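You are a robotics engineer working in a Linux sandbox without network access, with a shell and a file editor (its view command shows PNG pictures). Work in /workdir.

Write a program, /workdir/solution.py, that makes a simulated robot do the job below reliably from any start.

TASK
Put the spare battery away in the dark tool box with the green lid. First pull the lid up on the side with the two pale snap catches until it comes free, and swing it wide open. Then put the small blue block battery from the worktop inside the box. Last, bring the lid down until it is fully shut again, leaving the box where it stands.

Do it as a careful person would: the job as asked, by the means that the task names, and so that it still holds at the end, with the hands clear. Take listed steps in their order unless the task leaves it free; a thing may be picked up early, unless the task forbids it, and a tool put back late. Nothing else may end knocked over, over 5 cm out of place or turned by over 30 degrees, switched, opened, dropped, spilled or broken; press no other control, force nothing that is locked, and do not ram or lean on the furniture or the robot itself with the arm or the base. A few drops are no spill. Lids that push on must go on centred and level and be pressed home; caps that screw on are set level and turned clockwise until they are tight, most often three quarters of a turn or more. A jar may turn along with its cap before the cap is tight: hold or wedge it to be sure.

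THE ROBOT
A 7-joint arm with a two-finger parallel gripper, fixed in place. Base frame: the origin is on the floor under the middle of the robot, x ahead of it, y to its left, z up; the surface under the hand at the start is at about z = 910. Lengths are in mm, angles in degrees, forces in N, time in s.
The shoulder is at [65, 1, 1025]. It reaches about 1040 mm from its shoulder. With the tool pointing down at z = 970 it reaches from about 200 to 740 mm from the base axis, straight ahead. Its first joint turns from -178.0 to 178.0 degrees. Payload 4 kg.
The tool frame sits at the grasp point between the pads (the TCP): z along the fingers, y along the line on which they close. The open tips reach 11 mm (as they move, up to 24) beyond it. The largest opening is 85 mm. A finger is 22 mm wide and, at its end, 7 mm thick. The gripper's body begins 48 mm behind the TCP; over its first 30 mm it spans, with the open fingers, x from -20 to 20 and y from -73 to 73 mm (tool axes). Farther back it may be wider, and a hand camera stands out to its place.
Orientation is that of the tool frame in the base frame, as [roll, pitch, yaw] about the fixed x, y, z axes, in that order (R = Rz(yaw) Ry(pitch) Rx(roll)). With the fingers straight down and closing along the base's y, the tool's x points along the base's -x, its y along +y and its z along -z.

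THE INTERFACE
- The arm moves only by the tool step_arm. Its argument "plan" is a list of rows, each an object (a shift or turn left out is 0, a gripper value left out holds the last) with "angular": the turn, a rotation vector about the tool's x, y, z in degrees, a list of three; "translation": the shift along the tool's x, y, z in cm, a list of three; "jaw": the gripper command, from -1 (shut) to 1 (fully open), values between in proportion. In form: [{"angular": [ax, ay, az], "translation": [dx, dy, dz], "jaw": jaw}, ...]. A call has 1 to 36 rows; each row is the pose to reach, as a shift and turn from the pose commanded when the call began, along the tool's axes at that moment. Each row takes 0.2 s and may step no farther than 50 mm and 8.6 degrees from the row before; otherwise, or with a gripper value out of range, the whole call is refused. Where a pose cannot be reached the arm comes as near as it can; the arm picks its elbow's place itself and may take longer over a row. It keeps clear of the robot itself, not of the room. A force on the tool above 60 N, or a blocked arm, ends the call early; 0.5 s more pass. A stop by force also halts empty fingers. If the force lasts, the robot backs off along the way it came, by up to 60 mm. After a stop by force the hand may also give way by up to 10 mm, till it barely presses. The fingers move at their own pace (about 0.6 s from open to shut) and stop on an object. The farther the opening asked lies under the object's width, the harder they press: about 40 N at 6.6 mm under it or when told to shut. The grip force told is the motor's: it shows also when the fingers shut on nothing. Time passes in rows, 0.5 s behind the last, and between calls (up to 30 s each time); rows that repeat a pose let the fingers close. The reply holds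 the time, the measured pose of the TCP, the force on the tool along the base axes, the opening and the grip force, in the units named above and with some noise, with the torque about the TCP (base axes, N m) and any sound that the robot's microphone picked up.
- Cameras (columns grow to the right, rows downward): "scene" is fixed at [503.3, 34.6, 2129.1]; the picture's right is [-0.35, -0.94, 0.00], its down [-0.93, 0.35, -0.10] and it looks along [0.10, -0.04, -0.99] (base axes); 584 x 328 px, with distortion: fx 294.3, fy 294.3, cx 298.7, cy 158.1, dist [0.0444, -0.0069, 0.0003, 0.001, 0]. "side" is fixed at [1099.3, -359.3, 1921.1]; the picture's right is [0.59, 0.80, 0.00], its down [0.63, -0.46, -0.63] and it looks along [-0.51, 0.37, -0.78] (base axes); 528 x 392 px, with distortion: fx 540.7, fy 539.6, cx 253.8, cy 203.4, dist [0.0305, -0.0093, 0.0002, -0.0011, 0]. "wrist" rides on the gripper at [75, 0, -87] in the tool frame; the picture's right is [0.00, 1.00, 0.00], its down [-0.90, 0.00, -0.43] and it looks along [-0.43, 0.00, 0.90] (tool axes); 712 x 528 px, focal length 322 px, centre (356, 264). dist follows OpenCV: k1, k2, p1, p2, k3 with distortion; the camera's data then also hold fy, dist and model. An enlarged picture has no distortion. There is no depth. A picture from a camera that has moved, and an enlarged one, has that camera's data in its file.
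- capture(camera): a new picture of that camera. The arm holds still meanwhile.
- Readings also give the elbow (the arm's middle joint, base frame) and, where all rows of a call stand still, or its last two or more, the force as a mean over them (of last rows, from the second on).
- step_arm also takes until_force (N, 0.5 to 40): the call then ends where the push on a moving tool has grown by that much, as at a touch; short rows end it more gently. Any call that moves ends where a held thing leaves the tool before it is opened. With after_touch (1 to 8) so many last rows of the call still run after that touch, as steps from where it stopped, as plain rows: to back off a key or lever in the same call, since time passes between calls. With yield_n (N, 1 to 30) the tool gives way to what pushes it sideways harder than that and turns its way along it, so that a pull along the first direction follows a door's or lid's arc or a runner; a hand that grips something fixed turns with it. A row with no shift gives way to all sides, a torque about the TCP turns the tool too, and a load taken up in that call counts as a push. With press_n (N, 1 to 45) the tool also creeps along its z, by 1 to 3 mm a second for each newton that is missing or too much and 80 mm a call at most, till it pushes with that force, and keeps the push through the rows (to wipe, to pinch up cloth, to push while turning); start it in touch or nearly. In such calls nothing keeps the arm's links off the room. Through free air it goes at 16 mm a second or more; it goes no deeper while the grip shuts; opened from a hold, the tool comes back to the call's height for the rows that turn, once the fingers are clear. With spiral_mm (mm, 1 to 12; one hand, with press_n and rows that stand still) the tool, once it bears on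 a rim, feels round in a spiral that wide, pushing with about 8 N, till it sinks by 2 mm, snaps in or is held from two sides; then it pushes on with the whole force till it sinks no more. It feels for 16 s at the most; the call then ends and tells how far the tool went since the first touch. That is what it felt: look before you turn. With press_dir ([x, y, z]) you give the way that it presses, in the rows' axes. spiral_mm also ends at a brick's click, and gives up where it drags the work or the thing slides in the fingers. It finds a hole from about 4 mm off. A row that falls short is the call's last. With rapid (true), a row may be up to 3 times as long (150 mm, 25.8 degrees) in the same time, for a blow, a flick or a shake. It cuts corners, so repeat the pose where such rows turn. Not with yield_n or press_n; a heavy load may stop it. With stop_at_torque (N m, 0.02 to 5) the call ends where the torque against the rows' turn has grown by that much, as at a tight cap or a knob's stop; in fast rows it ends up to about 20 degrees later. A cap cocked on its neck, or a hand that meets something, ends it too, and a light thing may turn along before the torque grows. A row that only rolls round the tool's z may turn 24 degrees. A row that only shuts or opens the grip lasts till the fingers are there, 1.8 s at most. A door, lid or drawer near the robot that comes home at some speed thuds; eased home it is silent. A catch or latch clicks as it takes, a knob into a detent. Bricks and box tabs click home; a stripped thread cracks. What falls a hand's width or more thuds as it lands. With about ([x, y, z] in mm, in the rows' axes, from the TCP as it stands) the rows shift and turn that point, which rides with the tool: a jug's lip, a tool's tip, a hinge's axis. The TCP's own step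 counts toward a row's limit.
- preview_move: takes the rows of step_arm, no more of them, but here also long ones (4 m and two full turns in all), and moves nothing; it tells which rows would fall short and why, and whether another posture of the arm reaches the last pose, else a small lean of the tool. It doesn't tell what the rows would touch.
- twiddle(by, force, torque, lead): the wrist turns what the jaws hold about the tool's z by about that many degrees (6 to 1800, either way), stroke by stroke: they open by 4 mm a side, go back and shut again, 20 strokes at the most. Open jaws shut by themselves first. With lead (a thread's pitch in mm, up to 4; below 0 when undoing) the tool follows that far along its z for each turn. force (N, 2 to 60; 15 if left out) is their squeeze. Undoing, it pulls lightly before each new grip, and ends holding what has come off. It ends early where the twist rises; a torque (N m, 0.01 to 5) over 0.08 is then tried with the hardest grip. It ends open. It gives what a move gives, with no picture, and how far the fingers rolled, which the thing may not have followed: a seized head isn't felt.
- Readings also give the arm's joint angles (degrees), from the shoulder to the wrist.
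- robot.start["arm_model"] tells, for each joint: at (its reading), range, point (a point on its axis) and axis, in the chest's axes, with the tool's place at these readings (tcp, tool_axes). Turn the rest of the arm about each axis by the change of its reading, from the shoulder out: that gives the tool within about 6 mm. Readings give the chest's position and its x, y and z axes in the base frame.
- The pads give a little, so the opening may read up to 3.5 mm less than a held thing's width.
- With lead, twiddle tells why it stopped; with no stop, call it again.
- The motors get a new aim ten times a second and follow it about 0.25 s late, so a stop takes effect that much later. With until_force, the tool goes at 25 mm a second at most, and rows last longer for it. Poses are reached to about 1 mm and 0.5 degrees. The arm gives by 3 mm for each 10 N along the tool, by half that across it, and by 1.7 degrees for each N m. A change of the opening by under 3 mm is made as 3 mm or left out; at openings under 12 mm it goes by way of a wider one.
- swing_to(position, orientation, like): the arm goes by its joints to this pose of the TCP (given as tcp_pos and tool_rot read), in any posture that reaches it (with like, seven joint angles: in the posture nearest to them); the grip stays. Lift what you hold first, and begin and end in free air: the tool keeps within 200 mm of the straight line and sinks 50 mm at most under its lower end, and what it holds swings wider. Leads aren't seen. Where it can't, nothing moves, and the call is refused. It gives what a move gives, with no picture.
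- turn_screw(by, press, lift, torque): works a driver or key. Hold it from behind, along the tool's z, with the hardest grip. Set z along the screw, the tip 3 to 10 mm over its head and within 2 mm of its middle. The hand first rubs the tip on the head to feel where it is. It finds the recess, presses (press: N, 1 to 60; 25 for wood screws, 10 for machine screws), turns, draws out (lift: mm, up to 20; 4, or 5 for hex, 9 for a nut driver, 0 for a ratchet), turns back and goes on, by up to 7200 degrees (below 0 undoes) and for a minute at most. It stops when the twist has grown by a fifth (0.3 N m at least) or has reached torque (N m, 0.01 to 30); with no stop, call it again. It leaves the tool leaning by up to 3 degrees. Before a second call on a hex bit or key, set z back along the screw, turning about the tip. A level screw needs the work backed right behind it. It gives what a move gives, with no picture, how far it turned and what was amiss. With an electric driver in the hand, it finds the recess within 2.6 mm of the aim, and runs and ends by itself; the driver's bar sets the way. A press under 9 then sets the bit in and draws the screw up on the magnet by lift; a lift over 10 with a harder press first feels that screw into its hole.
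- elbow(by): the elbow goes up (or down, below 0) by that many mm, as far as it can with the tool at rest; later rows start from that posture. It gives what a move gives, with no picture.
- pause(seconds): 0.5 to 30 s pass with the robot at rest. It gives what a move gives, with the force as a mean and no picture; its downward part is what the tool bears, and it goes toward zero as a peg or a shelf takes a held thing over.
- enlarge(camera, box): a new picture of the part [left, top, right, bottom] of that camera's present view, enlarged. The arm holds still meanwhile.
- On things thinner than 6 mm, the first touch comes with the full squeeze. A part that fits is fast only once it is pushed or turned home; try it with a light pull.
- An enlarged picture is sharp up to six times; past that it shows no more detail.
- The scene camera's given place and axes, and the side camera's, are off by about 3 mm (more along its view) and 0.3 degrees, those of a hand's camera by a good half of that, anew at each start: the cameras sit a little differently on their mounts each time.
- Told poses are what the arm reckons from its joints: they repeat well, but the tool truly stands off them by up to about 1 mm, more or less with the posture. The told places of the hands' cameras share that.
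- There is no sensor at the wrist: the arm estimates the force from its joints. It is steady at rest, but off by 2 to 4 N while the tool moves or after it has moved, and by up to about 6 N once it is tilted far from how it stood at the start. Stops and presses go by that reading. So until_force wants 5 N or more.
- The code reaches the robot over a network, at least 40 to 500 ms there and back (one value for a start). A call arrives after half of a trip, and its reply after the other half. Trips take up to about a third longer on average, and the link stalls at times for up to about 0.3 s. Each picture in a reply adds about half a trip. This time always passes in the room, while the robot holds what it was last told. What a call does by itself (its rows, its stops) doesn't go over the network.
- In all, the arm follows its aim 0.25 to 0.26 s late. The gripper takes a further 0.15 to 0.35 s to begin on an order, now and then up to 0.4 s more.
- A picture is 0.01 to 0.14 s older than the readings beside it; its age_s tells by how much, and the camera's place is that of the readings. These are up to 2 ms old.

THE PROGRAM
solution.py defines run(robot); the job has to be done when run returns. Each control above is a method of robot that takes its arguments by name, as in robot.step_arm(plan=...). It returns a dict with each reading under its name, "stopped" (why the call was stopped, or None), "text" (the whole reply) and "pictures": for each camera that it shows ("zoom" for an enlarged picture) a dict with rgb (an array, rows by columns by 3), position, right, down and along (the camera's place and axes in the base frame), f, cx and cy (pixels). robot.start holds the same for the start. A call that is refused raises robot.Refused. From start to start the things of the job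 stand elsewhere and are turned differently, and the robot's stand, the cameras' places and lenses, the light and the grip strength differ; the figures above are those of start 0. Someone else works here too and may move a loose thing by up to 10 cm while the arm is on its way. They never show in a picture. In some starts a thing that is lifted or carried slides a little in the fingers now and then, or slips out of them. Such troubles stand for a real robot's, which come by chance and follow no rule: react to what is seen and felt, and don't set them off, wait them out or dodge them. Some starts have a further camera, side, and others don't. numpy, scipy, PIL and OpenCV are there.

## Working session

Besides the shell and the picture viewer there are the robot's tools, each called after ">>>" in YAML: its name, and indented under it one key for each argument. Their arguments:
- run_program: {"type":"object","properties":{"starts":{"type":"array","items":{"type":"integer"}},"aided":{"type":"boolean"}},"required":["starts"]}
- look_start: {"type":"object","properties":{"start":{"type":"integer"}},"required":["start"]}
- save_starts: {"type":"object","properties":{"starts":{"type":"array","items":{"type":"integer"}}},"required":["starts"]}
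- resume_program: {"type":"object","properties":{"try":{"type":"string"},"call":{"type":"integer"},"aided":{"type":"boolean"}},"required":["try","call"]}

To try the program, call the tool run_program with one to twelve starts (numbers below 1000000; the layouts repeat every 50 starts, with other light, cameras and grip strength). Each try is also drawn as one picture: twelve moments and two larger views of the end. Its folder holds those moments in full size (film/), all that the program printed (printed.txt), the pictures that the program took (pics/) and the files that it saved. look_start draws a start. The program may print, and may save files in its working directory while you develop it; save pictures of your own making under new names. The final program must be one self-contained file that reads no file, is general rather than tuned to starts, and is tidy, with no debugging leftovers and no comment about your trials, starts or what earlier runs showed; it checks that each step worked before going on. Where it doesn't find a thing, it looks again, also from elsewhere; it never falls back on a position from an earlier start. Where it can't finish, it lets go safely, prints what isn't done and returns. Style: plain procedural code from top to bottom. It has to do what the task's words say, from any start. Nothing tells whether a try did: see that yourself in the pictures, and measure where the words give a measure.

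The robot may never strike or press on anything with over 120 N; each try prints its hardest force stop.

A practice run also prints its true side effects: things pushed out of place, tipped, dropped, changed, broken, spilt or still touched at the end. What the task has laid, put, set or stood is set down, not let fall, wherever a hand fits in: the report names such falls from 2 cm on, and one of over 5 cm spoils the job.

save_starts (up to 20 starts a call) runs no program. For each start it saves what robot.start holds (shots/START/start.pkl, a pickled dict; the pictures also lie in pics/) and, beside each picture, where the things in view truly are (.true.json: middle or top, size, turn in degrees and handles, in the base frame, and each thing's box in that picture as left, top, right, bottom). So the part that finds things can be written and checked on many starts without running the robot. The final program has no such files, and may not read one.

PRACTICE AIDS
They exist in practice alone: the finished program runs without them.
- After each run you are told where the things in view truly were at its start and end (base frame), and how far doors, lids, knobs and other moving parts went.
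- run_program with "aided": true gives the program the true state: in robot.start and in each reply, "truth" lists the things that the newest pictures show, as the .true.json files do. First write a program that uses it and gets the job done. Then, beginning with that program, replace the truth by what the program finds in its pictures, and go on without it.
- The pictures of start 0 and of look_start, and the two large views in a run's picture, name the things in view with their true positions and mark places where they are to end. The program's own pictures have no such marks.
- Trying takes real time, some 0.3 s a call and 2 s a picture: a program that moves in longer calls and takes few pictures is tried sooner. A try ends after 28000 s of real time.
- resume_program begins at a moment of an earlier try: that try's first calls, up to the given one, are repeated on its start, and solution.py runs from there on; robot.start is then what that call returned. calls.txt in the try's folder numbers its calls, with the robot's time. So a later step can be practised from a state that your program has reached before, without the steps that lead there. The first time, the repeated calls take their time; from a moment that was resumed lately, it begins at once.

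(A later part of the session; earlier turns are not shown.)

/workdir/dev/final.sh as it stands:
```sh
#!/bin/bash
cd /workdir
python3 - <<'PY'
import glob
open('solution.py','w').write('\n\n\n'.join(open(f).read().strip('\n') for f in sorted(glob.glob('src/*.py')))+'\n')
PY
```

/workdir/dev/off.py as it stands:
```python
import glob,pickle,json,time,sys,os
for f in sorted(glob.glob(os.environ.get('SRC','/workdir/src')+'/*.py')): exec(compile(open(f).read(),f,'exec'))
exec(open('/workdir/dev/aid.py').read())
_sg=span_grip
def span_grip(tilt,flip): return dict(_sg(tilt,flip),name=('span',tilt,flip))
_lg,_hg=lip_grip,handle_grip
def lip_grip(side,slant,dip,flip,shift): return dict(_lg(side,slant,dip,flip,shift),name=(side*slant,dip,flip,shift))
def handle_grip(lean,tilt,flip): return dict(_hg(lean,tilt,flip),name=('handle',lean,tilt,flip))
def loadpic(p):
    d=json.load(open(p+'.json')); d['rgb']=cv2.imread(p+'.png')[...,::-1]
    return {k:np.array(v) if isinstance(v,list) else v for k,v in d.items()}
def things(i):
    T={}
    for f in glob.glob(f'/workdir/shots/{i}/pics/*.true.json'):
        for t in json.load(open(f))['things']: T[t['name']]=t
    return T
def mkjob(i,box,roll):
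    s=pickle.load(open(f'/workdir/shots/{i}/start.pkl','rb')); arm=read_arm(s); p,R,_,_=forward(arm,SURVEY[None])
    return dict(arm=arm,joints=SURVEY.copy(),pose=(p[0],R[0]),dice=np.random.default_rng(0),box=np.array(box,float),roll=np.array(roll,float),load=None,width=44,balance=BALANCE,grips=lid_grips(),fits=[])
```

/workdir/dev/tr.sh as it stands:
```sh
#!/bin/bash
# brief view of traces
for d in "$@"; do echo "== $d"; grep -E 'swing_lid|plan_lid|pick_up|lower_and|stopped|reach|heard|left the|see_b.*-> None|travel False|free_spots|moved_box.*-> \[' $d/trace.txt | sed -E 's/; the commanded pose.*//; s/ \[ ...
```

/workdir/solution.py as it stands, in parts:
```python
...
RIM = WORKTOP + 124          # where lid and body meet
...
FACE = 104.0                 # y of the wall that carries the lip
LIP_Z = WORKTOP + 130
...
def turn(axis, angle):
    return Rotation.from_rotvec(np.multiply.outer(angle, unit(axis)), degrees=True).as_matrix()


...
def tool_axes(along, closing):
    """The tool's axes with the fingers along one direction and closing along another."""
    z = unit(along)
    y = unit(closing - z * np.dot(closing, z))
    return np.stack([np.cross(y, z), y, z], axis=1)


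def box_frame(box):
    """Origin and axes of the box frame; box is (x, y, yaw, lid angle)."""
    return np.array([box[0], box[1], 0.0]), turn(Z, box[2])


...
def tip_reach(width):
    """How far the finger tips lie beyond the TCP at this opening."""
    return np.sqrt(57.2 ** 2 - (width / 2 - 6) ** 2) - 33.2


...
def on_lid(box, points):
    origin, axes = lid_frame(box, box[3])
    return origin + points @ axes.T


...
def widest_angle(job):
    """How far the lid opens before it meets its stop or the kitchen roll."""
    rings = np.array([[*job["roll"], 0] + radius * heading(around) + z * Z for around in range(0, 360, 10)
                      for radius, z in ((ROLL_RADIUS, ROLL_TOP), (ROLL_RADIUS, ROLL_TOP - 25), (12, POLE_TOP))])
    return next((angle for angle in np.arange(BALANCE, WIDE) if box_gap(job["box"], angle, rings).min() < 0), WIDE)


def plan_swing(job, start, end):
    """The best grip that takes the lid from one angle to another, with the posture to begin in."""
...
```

```bash
cd /workdir; W=150 bash dev/tr.sh runs/061_*; for d in runs/061_*; do echo $d $(grep -c elbow $d/calls.txt) $(grep -c 'swing False' $d/trace.txt); done; cat > dev/forces.py <<'E'
import re,sys,numpy as np
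for d in sys.argv[1:]:
    F=[(np.linalg.norm(eval(m[1])),l.strip()[:150]) for l in open(d+'/trace.txt') for m in [re.search(r'swing \w+ .* F (\[.*?\])',l)] if m]
    print(d,len(F),'max force after a swing %.1f'%max(F)[0])
E
python3 dev/forces.py runs/061_*
```

```text
== runs/061_start190
 plan ('span', 4, 1) 69) 
 swing_lid -> True box [ 511.5 -134. 258.1 69. ] 
 see_box  -> None 
 moved_box  -> [ 511.5 -134. 258.1 105. ] 
 see_box  -> None 
 see_box  -> None 
 see_box  -> None 
 see_box  -> None 
 see_box  -> None 
pick_up -> True box [ 511.5 -134. 258.1 104.9] 
 . t 220.6 [512.6, -128.6, 942.9] w 26 F [-1.9, 0.2, 0.9] touch r15
lower_and_release -> True box [ 511.5 -134. 258.1 104.9] 
 plan (60, 0, 1, 14) 69) 
 swing_lid -> True box [ 512.3 -134.1 258.1 69. ] 
 plan ('handle', -40, 0, -1) -0.7) 
 . t 340.6 [508.4, -148, 1115] w 22 F [0.1, -0.9, 2.5] heard: click
 swing_lid -> True box [ 511. -132.3 258.3 0. ] 
== runs/061_start204
 plan (25, 0, -1, -6) 69) 
 swing_lid -> True box [ 503.7 -243.1 80.5 69. ] 
 plan (-72, -15, -1, -35) 103) 
 swing_lid -> True box [ 505.2 -242.6 80.8 103. ] 
pick_up -> True box [ 506.8 -241.7 80.9 105. ] 
 . t 186.1 [520.3, -239.4, 942.7] w 26 F [-0.2, 2.2, 2.1] touch r15
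lower_and_release -> True box [ 506.8 -241.7 80.9 105. ] 
 plan (-72, -15, -1, -35) 68.9) 
 swing_lid -> True box [ 506. -241.6 80.9 68.9] 
 plan (25, 0, -1, -6) -0.7) 
 . t 285.3 [377.3, -220.4, 1043.7] w 9.9 F [-1.1, 0.7, 1.7] touch r5
 . t 289.1 [377.6, -220.2, 1045] w 23.6 F [-3.6, 1.9, 1.3] heard: click
 swing_lid -> True box [ 505.6 -242.8 80.8 0. ] 
== runs/061_start210
 plan (25, 0, 1, -6) 69) 
 swing_lid -> True box [ 494.8 -165.2 94.9 69. ] 
 plan (-72, -15, -1, -35) 103) 
 swing_lid -> True box [ 494.1 -161.9 94.7 103. ] 
pick_up -> True box [ 491.9 -161.7 94.7 105. ] 
 . t 205.8 [492.6, -167.2, 943.2] w 26 F [0, -0.3, 1.3] touch r15
lower_and_release -> True box [ 491.9 -161.7 94.7 105. ] 
 plan (-72, -15, -1, -35) 69.1) 
 swing_lid -> True box [ 491.1 -161.7 94.7 69.1] 
 plan (25, 0, 1, 14) -0.7) 
 . t 310.8 [362.5, -150.6, 1042.6] w 9.7 F [0.6, -2.5, 4.2] touch r5
 . t 314.3 [363.1, -150.5, 1044.5] w 23.1 F [2.3, -1.6, 3.4] heard: click
 swing_lid -> True box [ 494.1 -161.7 94.6 0. ] 
== runs/061_start214
 plan (-55, 0, -1, -6) 103) 
 swing_lid -> True box [ 548.7 -113.1 188.3 103. ] 
pick_up -> True box [ 550.8 -115.5 188.5 105. ] 
 . t 159.3 [546.3, -115.5, 942.8] w 26 F [-0.9, 0.3, 0.6] touch r15
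lower_and_release -> True box [ 550.8 -115.5 188.5 105. ] 
 plan (-55, 0, -1, -6) -0.7) 
 . t 197.2 [558.6, -243.1, 1043.5] w 10 F [4.2, 0.8, 0.1] touch r6
 . t 203.1 [560.7, -260.5, 1039.5] w 23.2 F [3.9, 0.8, -1] heard: click
 swing_lid -> True box [ 551. -116.3 188.5 0. ] 
== runs/061_start232
 plan (25, 0, 1, 14) 69) 
 swing_lid -> True box [574.8 -76.3 101.7 69. ] 
 plan (-72, -15, -1, -35) 103) 
 swing_lid -> True box [576. -79.4 101.6 103. ] 
pick_up -> True box [572.6 -79.7 101.7 105. ] 
lower_and_release -> True box [572.6 -79.7 101.7 105. ] 
 plan (-72, -15, -1, -35) 69.1) 
 swing_lid -> True box [571.9 -79.8 101.7 69.1] 
 moved_box  -> [566.7 -79.5 103.5 105. ] 
 plan (-72, -30, 1, -35) 67.1) 
 swing_lid -> True box [565.3 -80.9 103.3 67.1] 
 plan (25, 0, 1, 14) -0.7) 
 . t 352.6 [436.4, -89.3, 1039.8] w 8.1 F [-3.8, 1.5, 8.1] heard: click
 swing_lid -> True box [567.6 -80. 103.1 0. ] 
== runs/061_start290
 plan ('span', 4, 1) 69) 
 swing_lid -> True box [ 509.1 -134.6 258.4 69. ] 
 plan (60, 0, 1, 14) 103) 
 swing_lid -> True box [ 506.9 -129.6 258.6 103. ] 
 see_box  -> None 
 see_box  -> None 
 see_box  -> None 
 see_box  -> None 
pick_up -> True box [ 506.9 -129.6 258.6 105. ] 
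 . t 246.9 [494.6, -133, 949.7] w 26 F [0.1, -0.9, 0] touch r12
lower_and_release -> True box [ 506.9 -129.6 258.6 105. ] 
 plan (60, 0, 1, 14) 69) 
 swing_lid -> True box [ 507.7 -129.8 258.6 69. ] 
 plan ('span', 4, 1) -0.7) 
 . t 384.3 [616.8, -154.3, 1061.4] w 69.7 F [3.8, -2.1, 0.6] heard: click
 swing_lid -> True box [ 503.7 -131.1 258.8 0. ] 
== runs/061_start340
 plan ('span', 4, 1) 69) 
 swing_lid -> True box [ 509. -135.9 258.2 69. ] 
 plan (60, 0, 1, 14) 103) 
 swing_lid -> True box [ 510.3 -135.8 258.4 103. ] 
 see_box  -> None 
 see_box  -> None 
 see_box  -> None 
 see_box  -> None 
pick_up -> True box [ 510.3 -135.8 258.4 105. ] 
 . t 255.6 [511.9, -130.8, 944.5] w 26 F [1.2, 0.5, -0.4] touch r15
lower_and_release -> True box [ 510.3 -135.8 258.4 105. ] 
 plan (60, 0, 1, 14) 69.1) 
 swing_lid -> True box [ 511. -136. 258.4 69.1] 
 plan ('handle', -40, 0, -1) -0.7) 
 . t 366.4 [507, -152.2, 1115.4] w 22 F [-5.1, -0.5, 7.3] heard: click
 swing_lid -> True box [ 510.8 -136.8 258.4 0. ] 
== runs/061_start390
 plan ('span', 4, 1) 69) 
 swing_lid -> True box [ 508.6 -133.4 258.4 69. ] 
 plan (60, 0, 1, 14) 103) 
 swing_lid -> True box [ 508.4 -135.7 258.4 103. ] 
 see_box  -> None 
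 see_box  -> None 
 see_box  -> None 
 see_box  -> None 
pick_up -> True box [ 508.4 -135.7 258.4 105. ] 
 . t 221.7 [509.8, -129.6, 946.2] w 25.9 F [0.1, -0.3, 1] touch r14
lower_and_release -> True box [ 508.4 -135.7 258.4 105. ] 
 plan ('handle', -55, 0, 1) -0.7) 
 . t 297.7 [505.2, -155.3, 1113] w 21.8 F [2.9, -1.9, 8.2] heard: click
 swing_lid -> True box [ 508.4 -135.7 258.4 0. ] 
runs/061_start190 0 0
runs/061_start204 1 0
runs/061_start210 0 0
runs/061_start214 1 0
runs/061_start232 0 0
runs/061_start290 1 0
runs/061_start340 1 0
runs/061_start390 0 0
runs/061_start190 74 max force after a swing 4.2
runs/061_start204 69 max force after a swing 5.4
runs/061_start210 81 max force after a swing 3.6
runs/061_start214 55 max force after a swing 5.2
runs/061_start232 86 max force after a swing 8.1
runs/061_start290 86 max force after a swing 4.9
runs/061_start340 81 max force after a swing 5.0
runs/061_start390 69 max force after a swing 6.3
```

```bash
cd /workdir && cp -r src src_v6 && bash dev/final.sh && cp solution.py solution_v6.py.bak && cat > dev/cg.py <<'E'
exec(open('/workdir/dev/off.py').read())
np.set_printoptions(precision=0,suppress=True,linewidth=200)
LAY=pickle.load(open('/workdir/dev/lay50.pkl','rb'))
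def catch_grip(end,tilt,flip,lean):
    tilted = turn(X, -tilt)
    axes = tilted @ turn(Y,lean) @ tool_axes(-Z, flip * X)
    tips = np.array([end*120, FACE, RIM + 4]) + tilted @ (0, 11.5, 0)
    return {"pose": (tips - tip_reach(44) * axes[:, 2], axes), "out": 10 * Y + 22 * tilted[:, 2],
            "on lip": True, "width": 44, "open": 60, "shut": 0, "cost": 20,'name':('catch',end,tilt,flip,lean)}
for i in (18,22,34,47):
    b,r,_,_=LAY[i]; job=mkjob(i,b,r); o,A=box_frame(job['box'])
    print(i,'box',job['box'],'roll',job['roll'],'lip',on_lid(job['box'],np.array([0,FACE,LIP_Z])),'catches',on_lid(job['box'],np.array([[120,FACE,LIP_Z],[-120,FACE,LIP_Z]]))[:,:2].tolist(),'widest',widest_angle(job))
    job['grips']=[catch_grip(e,t,f,0) for e in (1,-1) for t in (0,4,8,15) for f in (1,-1)]
    p=plan_swing(job,0,69); print('   ',p and (round(p[0],1),p[1]['name'],p[2]))
E
python3 dev/cg.py
```

```text
18 box [ 824. -171. -168.   -0.] roll [ 730. -460.] lip [ 846. -273. 1040.] catches [[728.5790887253039, -297.9285219779486], [963.202270565439, -247.41156895016837]] widest 105.0
    None
22 box [ 725. -208. -163.   -0.] roll [ 730. -460.] lip [ 755. -308. 1040.] catches [[639.824416457754, -342.01910299743787], [869.7646772775801, -273.2624563797448]] widest 105.0
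    None
34 box [ 723. -121.  -91.   -0.] roll [ 780. -460.] lip [ 827. -122. 1040.] catches [[825.8687047791443, -241.97119317036288], [828.1221265705823, -1.981772382216704]] widest 105.0
    None
47 box [ 771. -137. -148.   -0.] roll [ 784. -458.] lip [ 826. -225. 1040.] catches [[724.2846933328681, -288.7685083375198], [927.8674503172389, -161.66988104893485]] widest 105.0
    None
```

```bash
cd /workdir && rm -rf __pycache__; awk 'length>120' solution.py; wc -l solution.py; python3 -m pyflakes solution.py 2>&1 | head; python3 - <<'E'
import ast,re
s=open('/workdir/solution.py').read(); t=ast.parse(s)
names=[n.name for n in t.body if isinstance(n,ast.FunctionDef)]+[x.id for n in t.body if isinstance(n,ast.Assign) for x in ast.walk(n.targets[0]) if isinstance(x,ast.Name)]
print('unused',[n for n in names if len(re.findall(r'\b'+n+r'\b',s))<2])
print(re.findall(r'.*(?:open\(|pickle|truth|start \d|layout|trial).*',s))
E
md5sum solution.py
```

```text
1311 solution.py
python3.13: No module named pyflakes
unused ['run']
['def lid_is_open(job):', '        if (reached == SHUT and job["box"][3] == 0) if shut else lid_is_open(job):', '        opened = job if lid_is_open(job) else dict(job, box=np.append(job["box"][:3], widest_angle(job)))', '        elif not lid_is_open(job):']
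3a66c64f001bc77f0a18b1427709fcc4  solution.py
```

>>> run_program:
  starts: [400,401,402,403,404,405,406,407,408,409,410,411]

```text
start 400: the program ran to its end; ended at 255 s after 115 calls; force stops 0; side effects: none; picture: runs/062_start400/film.png
truly, at the start (base frame, mm): tool box lid middle [784.0, -91.0, 1077.0], turned to -0.0 degrees (shut 0.0, open 105.0); new battery middle [487.0, 197.0, 918.0], turned 100.0 degrees; tool box middle [784.0, -90.0, 971.0], turned -13.0 degrees; roasting trivet middle [695.0, 200.0, 922.0], turned -90.0 degrees
truly, at the end (base frame, mm): tool box lid middle [779.0, -90.0, 1077.0], turned to -0.0 degrees (shut 0.0, open 105.0); new battery middle [703.0, -74.0, 922.0], turned 168.0 degrees; tool box middle [779.0, -89.0, 971.0], turned -12.0 degrees
truly, parts that move: tool box lid turns from 0 (shut) to 105 (open) degrees: -0 at the start, -0 to 105 on the way, -0 at the end; microwave door turns from 0 (shut) to 95 (open) degrees: 0 at the start, 0 to 0 on the way, 0 at the end; microwave time dial turns from 0 (shut) to 300 (open) degrees: 0 at the start, 0 to 0 on the way, 0 at the end; cutlery drawer slides from 0 (shut) to 430 (open) mm: 0 at the start, 0 to 0 on the way, 0 at the end; microwave stop button slides from 0 (shut) to 2 (open) mm: -0 at the start, -0 to -0 on the way, -0 at the end; microwave start button slides from 0 (shut) to 2 (open) mm: -0 at the start, -0 to -0 on the way, -0 at the end; utensil drawer slides from 0 (shut) to 430 (open) mm: 0 at the start, 0 to 0 on the way, 0 at the end; pepper mill head turns from 0 (shut) to 360 (open) degrees: -0 at the start, -0 to -0 on the way, -0 at the end
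Done: the battery is in the tool box and the lid is shut.

start 401: the program ran to its end; ended at 233 s after 134 calls; force stops 0; side effects: none; picture: runs/062_start401/film.png
truly, at the start (base frame, mm): tool box lid middle [780.0, -87.0, 1077.0], turned to -0.0 degrees (shut 0.0, open 105.0); new battery middle [477.0, 250.0, 918.0], turned -133.0 degrees; tool box middle [780.0, -86.0, 971.0], turned 16.0 degrees
truly, at the end (base frame, mm): tool box lid middle [779.0, -86.0, 1077.0], turned to -0.0 degrees (shut 0.0, open 105.0); new battery middle [705.0, -106.0, 922.0], turned -164.0 degrees; tool box middle [779.0, -85.0, 971.0], turned 16.0 degrees
truly, parts that move: tool box lid turns from 0 (shut) to 105 (open) degrees: -0 at the start, -0 to 105 on the way, -0 at the end; microwave door turns from 0 (shut) to 95 (open) degrees: 0 at the start, 0 to 0 on the way, 0 at the end; microwave time dial turns from 0 (shut) to 300 (open) degrees: 0 at the start, 0 to 0 on the way, 0 at the end; microwave stop button slides from 0 (shut) to 2 (open) mm: -0 at the start, -0 to -0 on the way, -0 at the end; microwave start button slides from 0 (shut) to 2 (open) mm: -0 at the start, -0 to -0 on the way, -0 at the end; front side wall socket switch turns from 0 (shut) to 16 (open) degrees: 16 at the start, 16 to 16 on the way, 16 at the end; back side wall socket switch turns from 0 (shut) to 16 (open) degrees: 16 at the start, 16 to 16 on the way, 16 at the end
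The battery slipped out of the fingers.
Done: the battery is in the tool box and the lid is shut.

start 402: the program ran to its end; ended at 563 s after 266 calls; force stops 0; side effects: none; picture: runs/062_start402/film.png
truly, at the start (base frame, mm): tool box lid middle [680.0, -107.0, 1077.0], turned to -0.0 degrees (shut 0.0, open 105.0); new battery middle [571.0, 108.0, 918.0], turned 63.0 degrees; tool box middle [680.0, -106.0, 971.0], turned 5.0 degrees; utensil drawer middle [565.0, -246.0, 800.0], slid to 0.0 (shut 0.0, open 430.0)
truly, at the end (base frame, mm): tool box lid middle [681.0, -106.0, 1077.0], turned to -0.0 degrees (shut 0.0, open 105.0); new battery middle [664.0, -120.0, 922.0], turned 140.0 degrees; tool box middle [681.0, -105.0, 971.0], turned 5.0 degrees
truly, parts that move: tool box lid turns from 0 (shut) to 105 (open) degrees: -0 at the start, -0 to 105 on the way, -0 at the end; utensil drawer slides from 0 (shut) to 430 (open) mm: 0 at the start, 0 to 0 on the way, 0 at the end; microwave door turns from 0 (shut) to 95 (open) degrees: 0 at the start, 0 to 0 on the way, 0 at the end; microwave time dial turns from 0 (shut) to 300 (open) degrees: 0 at the start, 0 to 0 on the way, 0 at the end; microwave stop button slides from 0 (shut) to 2 (open) mm: -0 at the start, -0 to -0 on the way, -0 at the end; microwave start button slides from 0 (shut) to 2 (open) mm: -0 at the start, -0 to -0 on the way, -0 at the end; front side wall socket switch turns from 0 (shut) to 16 (open) degrees: 16 at the start, 16 to 16 on the way, 16 at the end; back side wall socket switch turns from 0 (shut) to 16 (open) degrees: 16 at the start, 16 to 16 on the way, 16 at the end
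The battery slipped out of the fingers.
The battery slipped out of the fingers.
Done: the battery is in the tool box and the lid is shut.

start 403: the program ran to its end; ended at 232 s after 126 calls; force stops 0; side effects: none; picture: runs/062_start403/film.png
truly, at the start (base frame, mm): tool box lid middle [586.0, -69.0, 1077.0], turned to -0.0 degrees (shut 0.0, open 105.0); new battery middle [547.0, 258.0, 918.0], turned 148.0 degrees; tool box middle [585.0, -70.0, 971.0], turned 135.0 degrees
truly, at the end (base frame, mm): tool box lid middle [589.0, -66.0, 1077.0], turned to -0.0 degrees (shut 0.0, open 105.0); new battery middle [526.0, -1.0, 922.0], turned 135.0 degrees; tool box middle [588.0, -67.0, 971.0], turned 135.0 degrees
truly, parts that move: tool box lid turns from 0 (shut) to 105 (open) degrees: -0 at the start, -0 to 105 on the way, -0 at the end; cutlery drawer slides from 0 (shut) to 430 (open) mm: 0 at the start, 0 to 0 on the way, 0 at the end; microwave door turns from 0 (shut) to 95 (open) degrees: 0 at the start, 0 to 0 on the way, 0 at the end
Done: the battery is in the tool box and the lid is shut.

start 404: the program ran to its end; ended at 526 s after 227 calls; force stops 0; side effects: none; picture: runs/062_start404/film.png
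truly, at the start (base frame, mm): tool box lid middle [499.0, -240.0, 1077.0], turned to -0.0 degrees (shut 0.0, open 105.0); new battery middle [431.0, 21.0, 918.0], turned 143.0 degrees; tool box middle [500.0, -240.0, 971.0], turned -100.0 degrees
truly, at the end (base frame, mm): tool box lid middle [512.0, -242.0, 1077.0], turned to -0.0 degrees (shut 0.0, open 105.0); new battery middle [532.0, -243.0, 922.0], turned 50.0 degrees; tool box middle [513.0, -242.0, 971.0], turned -100.0 degrees
truly, parts that move: tool box lid turns from 0 (shut) to 105 (open) degrees: -0 at the start, -0 to 105 on the way, -0 at the end; cutlery drawer slides from 0 (shut) to 430 (open) mm: 0 at the start, 0 to 0 on the way, 0 at the end; utensil drawer slides from 0 (shut) to 430 (open) mm: 0 at the start, 0 to 0 on the way, 0 at the end; front side wall socket switch turns from 0 (shut) to 16 (open) degrees: 16 at the start, 16 to 16 on the way, 16 at the end; back side wall socket switch turns from 0 (shut) to 16 (open) degrees: 16 at the start, 16 to 16 on the way, 16 at the end; microwave time dial turns from 0 (shut) to 300 (open) degrees: 0 at the start, 0 to 0 on the way, 0 at the end; microwave stop button slides from 0 (shut) to 2 (open) mm: -0 at the start, -0 to -0 on the way, -0 at the end; microwave start button slides from 0 (shut) to 2 (open) mm: -0 at the start, -0 to -0 on the way, -0 at the end
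The battery slipped out of the fingers.
An attempt to move the lid did not work.
Done: the battery is in the tool box and the lid is shut.

start 405: the program ran to its end; ended at 256 s after 140 calls; force stops 0; side effects: none; picture: runs/062_start405/film.png
truly, at the start (base frame, mm): tool box lid middle [751.0, -144.0, 1077.0], turned to -0.0 degrees (shut 0.0, open 105.0); new battery middle [456.0, 178.0, 918.0], turned 175.0 degrees; tool box middle [751.0, -143.0, 971.0], turned -27.0 degrees
truly, at the end (base frame, mm): tool box lid middle [752.0, -141.0, 1077.0], turned to -0.0 degrees (shut 0.0, open 105.0); new battery middle [685.0, -99.0, 922.0], turned 153.0 degrees; tool box middle [753.0, -140.0, 971.0], turned -27.0 degrees
truly, parts that move: tool box lid turns from 0 (shut) to 105 (open) degrees: -0 at the start, -0 to 105 on the way, -0 at the end; front side wall socket switch turns from 0 (shut) to 16 (open) degrees: 16 at the start, 16 to 16 on the way, 16 at the end; back side wall socket switch turns from 0 (shut) to 16 (open) degrees: 16 at the start, 16 to 16 on the way, 16 at the end; microwave stop button slides from 0 (shut) to 2 (open) mm: -0 at the start, -0 to -0 on the way, -0 at the end; microwave start button slides from 0 (shut) to 2 (open) mm: -0 at the start, -0 to -0 on the way, -0 at the end; microwave time dial turns from 0 (shut) to 300 (open) degrees: 0 at the start, 0 to 0 on the way, 0 at the end; microwave door turns from 0 (shut) to 95 (open) degrees: 0 at the start, 0 to 0 on the way, 0 at the end
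Done: the battery is in the tool box and the lid is shut.

start 406: the program ran to its end; ended at 222 s after 111 calls; force stops 0; side effects: none; picture: runs/062_start406/film.png
truly, at the start (base frame, mm): tool box lid middle [796.0, -157.0, 1077.0], turned to -0.0 degrees (shut 0.0, open 105.0); new battery middle [528.0, -120.0, 918.0], turned 27.0 degrees; tool box middle [796.0, -158.0, 971.0], turned 152.0 degrees; roasting trivet middle [745.0, 150.0, 922.0], turned -90.0 degrees
truly, at the end (base frame, mm): tool box lid middle [796.0, -157.0, 1077.0], turned to -0.0 degrees (shut 0.0, open 105.0); new battery middle [793.0, -135.0, 922.0], turned 3.0 degrees; tool box middle [796.0, -158.0, 971.0], turned 152.0 degrees
truly, parts that move: tool box lid turns from 0 (shut) to 105 (open) degrees: -0 at the start, -0 to 105 on the way, -0 at the end; front side wall socket switch turns from 0 (shut) to 16 (open) degrees: 16 at the start, 16 to 16 on the way, 16 at the end; back side wall socket switch turns from 0 (shut) to 16 (open) degrees: 16 at the start, 16 to 16 on the way, 16 at the end; microwave door turns from 0 (shut) to 95 (open) degrees: 0 at the start, 0 to 0 on the way, 0 at the end; microwave time dial turns from 0 (shut) to 300 (open) degrees: 0 at the start, 0 to 0 on the way, 0 at the end; microwave stop button slides from 0 (shut) to 2 (open) mm: -0 at the start, -0 to -0 on the way, -0 at the end; microwave start button slides from 0 (shut) to 2 (open) mm: -0 at the start, -0 to -0 on the way, -0 at the end
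Done: the battery is in the tool box and the lid is shut.

start 407: the program ran to its end; ended at 320 s after 153 calls; force stops 0; side effects: none; picture: runs/062_start407/film.png
truly, at the start (base frame, mm): tool box lid middle [824.0, -145.0, 1077.0], turned to -0.0 degrees (shut 0.0, open 105.0); new battery middle [450.0, -15.0, 918.0], turned -69.0 degrees; tool box middle [824.0, -146.0, 971.0], turned -167.0 degrees
truly, at the end (base frame, mm): tool box lid middle [824.0, -145.0, 1077.0], turned to -0.0 degrees (shut 0.0, open 105.0); new battery middle [774.0, -190.0, 922.0], turned -32.0 degrees; tool box middle [824.0, -146.0, 971.0], turned -167.0 degrees
truly, parts that move: tool box lid turns from 0 (shut) to 105 (open) degrees: -0 at the start, -0 to 105 on the way, -0 at the end; utensil drawer slides from 0 (shut) to 430 (open) mm: 0 at the start, 0 to 0 on the way, 0 at the end; microwave door turns from 0 (shut) to 95 (open) degrees: 0 at the start, 0 to 0 on the way, 0 at the end; cutlery drawer slides from 0 (shut) to 430 (open) mm: 0 at the start, 0 to 0 on the way, 0 at the end; microwave stop button slides from 0 (shut) to 2 (open) mm: -0 at the start, -0 to -0 on the way, -0 at the end; microwave time dial turns from 0 (shut) to 300 (open) degrees: 0 at the start, 0 to 0 on the way, 0 at the end; microwave start button slides from 0 (shut) to 2 (open) mm: -0 at the start, -0 to -0 on the way, -0 at the end; front side wall socket switch turns from 0 (shut) to 16 (open) degrees: 16 at the start, 16 to 16 on the way, 16 at the end
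Done: the battery is in the tool box and the lid is shut.

start 408: the program ran to its end; ended at 229 s after 123 calls; force stops 0; side effects: none; picture: runs/062_start408/film.png
truly, at the start (base frame, mm): tool box lid middle [659.0, -226.0, 1077.0], turned to -0.0 degrees (shut 0.0, open 105.0); new battery middle [631.0, 35.0, 918.0], turned -57.0 degrees; tool box middle [659.0, -225.0, 971.0], turned -12.0 degrees; roasting trivet middle [795.0, 200.0, 922.0], turned -90.0 degrees; cutlery drawer middle [665.0, 279.0, 800.0], slid to 0.0 (shut 0.0, open 430.0)
truly, at the end (base frame, mm): tool box lid middle [659.0, -225.0, 1077.0], turned to -0.0 degrees (shut 0.0, open 105.0); new battery middle [663.0, -239.0, 922.0], turned -42.0 degrees; tool box middle [659.0, -224.0, 971.0], turned -12.0 degrees
truly, parts that move: tool box lid turns from 0 (shut) to 105 (open) degrees: -0 at the start, -0 to 105 on the way, -0 at the end; cutlery drawer slides from 0 (shut) to 430 (open) mm: 0 at the start, 0 to 0 on the way, 0 at the end; front side wall socket switch turns from 0 (shut) to 16 (open) degrees: 16 at the start, 16 to 16 on the way, 16 at the end; back side wall socket switch turns from 0 (shut) to 16 (open) degrees: 16 at the start, 16 to 16 on the way, 16 at the end
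Done: the battery is in the tool box and the lid is shut.

start 409: the program ran to its end; ended at 296 s after 152 calls; force stops 0; side effects: none; picture: runs/062_start409/film.png
truly, at the start (base frame, mm): tool box lid middle [668.0, -154.0, 1077.0], turned to -0.0 degrees (shut 0.0, open 105.0); new battery middle [443.0, 176.0, 918.0], turned -54.0 degrees; tool box middle [668.0, -155.0, 971.0], turned -154.0 degrees
truly, at the end (base frame, mm): tool box lid middle [669.0, -156.0, 1077.0], turned to -0.0 degrees (shut 0.0, open 105.0); new battery middle [641.0, -175.0, 922.0], turned -155.0 degrees; tool box middle [670.0, -157.0, 971.0], turned -154.0 degrees
truly, parts that move: tool box lid turns from 0 (shut) to 105 (open) degrees: -0 at the start, -0 to 105 on the way, -0 at the end; cutlery drawer slides from 0 (shut) to 430 (open) mm: 0 at the start, 0 to 0 on the way, 0 at the end; utensil drawer slides from 0 (shut) to 430 (open) mm: 0 at the start, 0 to 0 on the way, 0 at the end; microwave door turns from 0 (shut) to 95 (open) degrees: 0 at the start, 0 to 0 on the way, 0 at the end; microwave time dial turns from 0 (shut) to 300 (open) degrees: 0 at the start, 0 to 0 on the way, 0 at the end; microwave stop button slides from 0 (shut) to 2 (open) mm: -0 at the start, -0 to -0 on the way, -0 at the end; microwave start button slides from 0 (shut) to 2 (open) mm: -0 at the start, -0 to -0 on the way, -0 at the end; plate drawer slides from 0 (shut) to 430 (open) mm: 0 at the start, 0 to 0 on the way, 0 at the end
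Done: the battery is in the tool box and the lid is shut.

start 410: the program ran to its end; ended at 391 s after 174 calls; force stops 0; side effects: none; picture: runs/062_start410/film.png
truly, at the start (base frame, mm): tool box lid middle [490.0, -167.0, 1077.0], turned to -0.0 degrees (shut 0.0, open 105.0); new battery middle [413.0, 267.0, 918.0], turned 6.0 degrees; tool box middle [491.0, -167.0, 971.0], turned -85.0 degrees; utensil drawer middle [615.0, -296.0, 800.0], slid to 0.0 (shut 0.0, open 430.0); roasting trivet middle [745.0, 200.0, 922.0], turned -90.0 degrees
truly, at the end (base frame, mm): tool box lid middle [490.0, -167.0, 1077.0], turned to -0.0 degrees (shut 0.0, open 105.0); new battery middle [489.0, -171.0, 922.0], turned -84.0 degrees; tool box middle [491.0, -167.0, 971.0], turned -85.0 degrees
truly, parts that move: tool box lid turns from 0 (shut) to 105 (open) degrees: -0 at the start, -0 to 105 on the way, -0 at the end; utensil drawer slides from 0 (shut) to 430 (open) mm: 0 at the start, 0 to 0 on the way, 0 at the end; cutlery drawer slides from 0 (shut) to 430 (open) mm: 0 at the start, 0 to 0 on the way, 0 at the end; microwave time dial turns from 0 (shut) to 300 (open) degrees: 0 at the start, 0 to 0 on the way, 0 at the end; plate drawer slides from 0 (shut) to 430 (open) mm: 0 at the start, 0 to 0 on the way, 0 at the end; tea towel drawer slides from 0 (shut) to 430 (open) mm: 0 at the start, 0 to 0 on the way, 0 at the end; microwave door turns from 0 (shut) to 95 (open) degrees: 0 at the start, 0 to 0 on the way, 0 at the end
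Done: the battery is in the tool box and the lid is shut.

start 411: the program ran to its end; ended at 207 s after 109 calls; force stops 0; side effects: none; picture: runs/062_start411/film.png
truly, at the start (base frame, mm): tool box lid middle [752.0, -149.0, 1077.0], turned to -0.0 degrees (shut 0.0, open 105.0); new battery middle [488.0, 170.0, 918.0], turned -20.0 degrees; tool box middle [752.0, -150.0, 971.0], turned 164.0 degrees
truly, at the end (base frame, mm): tool box lid middle [752.0, -150.0, 1077.0], turned to -0.0 degrees (shut 0.0, open 105.0); new battery middle [680.0, -132.0, 922.0], turned -16.0 degrees; tool box middle [751.0, -151.0, 971.0], turned 164.0 degrees
truly, parts that move: tool box lid turns from 0 (shut) to 105 (open) degrees: -0 at the start, -0 to 105 on the way, -0 at the end; front side wall socket switch turns from 0 (shut) to 16 (open) degrees: 16 at the start, 16 to 16 on the way, 16 at the end; back side wall socket switch turns from 0 (shut) to 16 (open) degrees: 16 at the start, 16 to 16 on the way, 16 at the end; microwave time dial turns from 0 (shut) to 300 (open) degrees: 0 at the start, 0 to 0 on the way, 0 at the end; microwave stop button slides from 0 (shut) to 2 (open) mm: -0 at the start, -0 to -0 on the way, -0 at the end; microwave start button slides from 0 (shut) to 2 (open) mm: -0 at the start, -0 to -0 on the way, -0 at the end; microwave door turns from 0 (shut) to 95 (open) degrees: 0 at the start, 0 to 0 on the way, 0 at the end
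Done: the battery is in the tool box and the lid is shut.
```

```bash
cd /workdir && md5sum solution.py solution_v6.py.bak runs/062_start411/solution.py
```

```text
3a66c64f001bc77f0a18b1427709fcc4  solution.py
3a66c64f001bc77f0a18b1427709fcc4  solution_v6.py.bak
3a66c64f001bc77f0a18b1427709fcc4  runs/062_start411/solution.py
```

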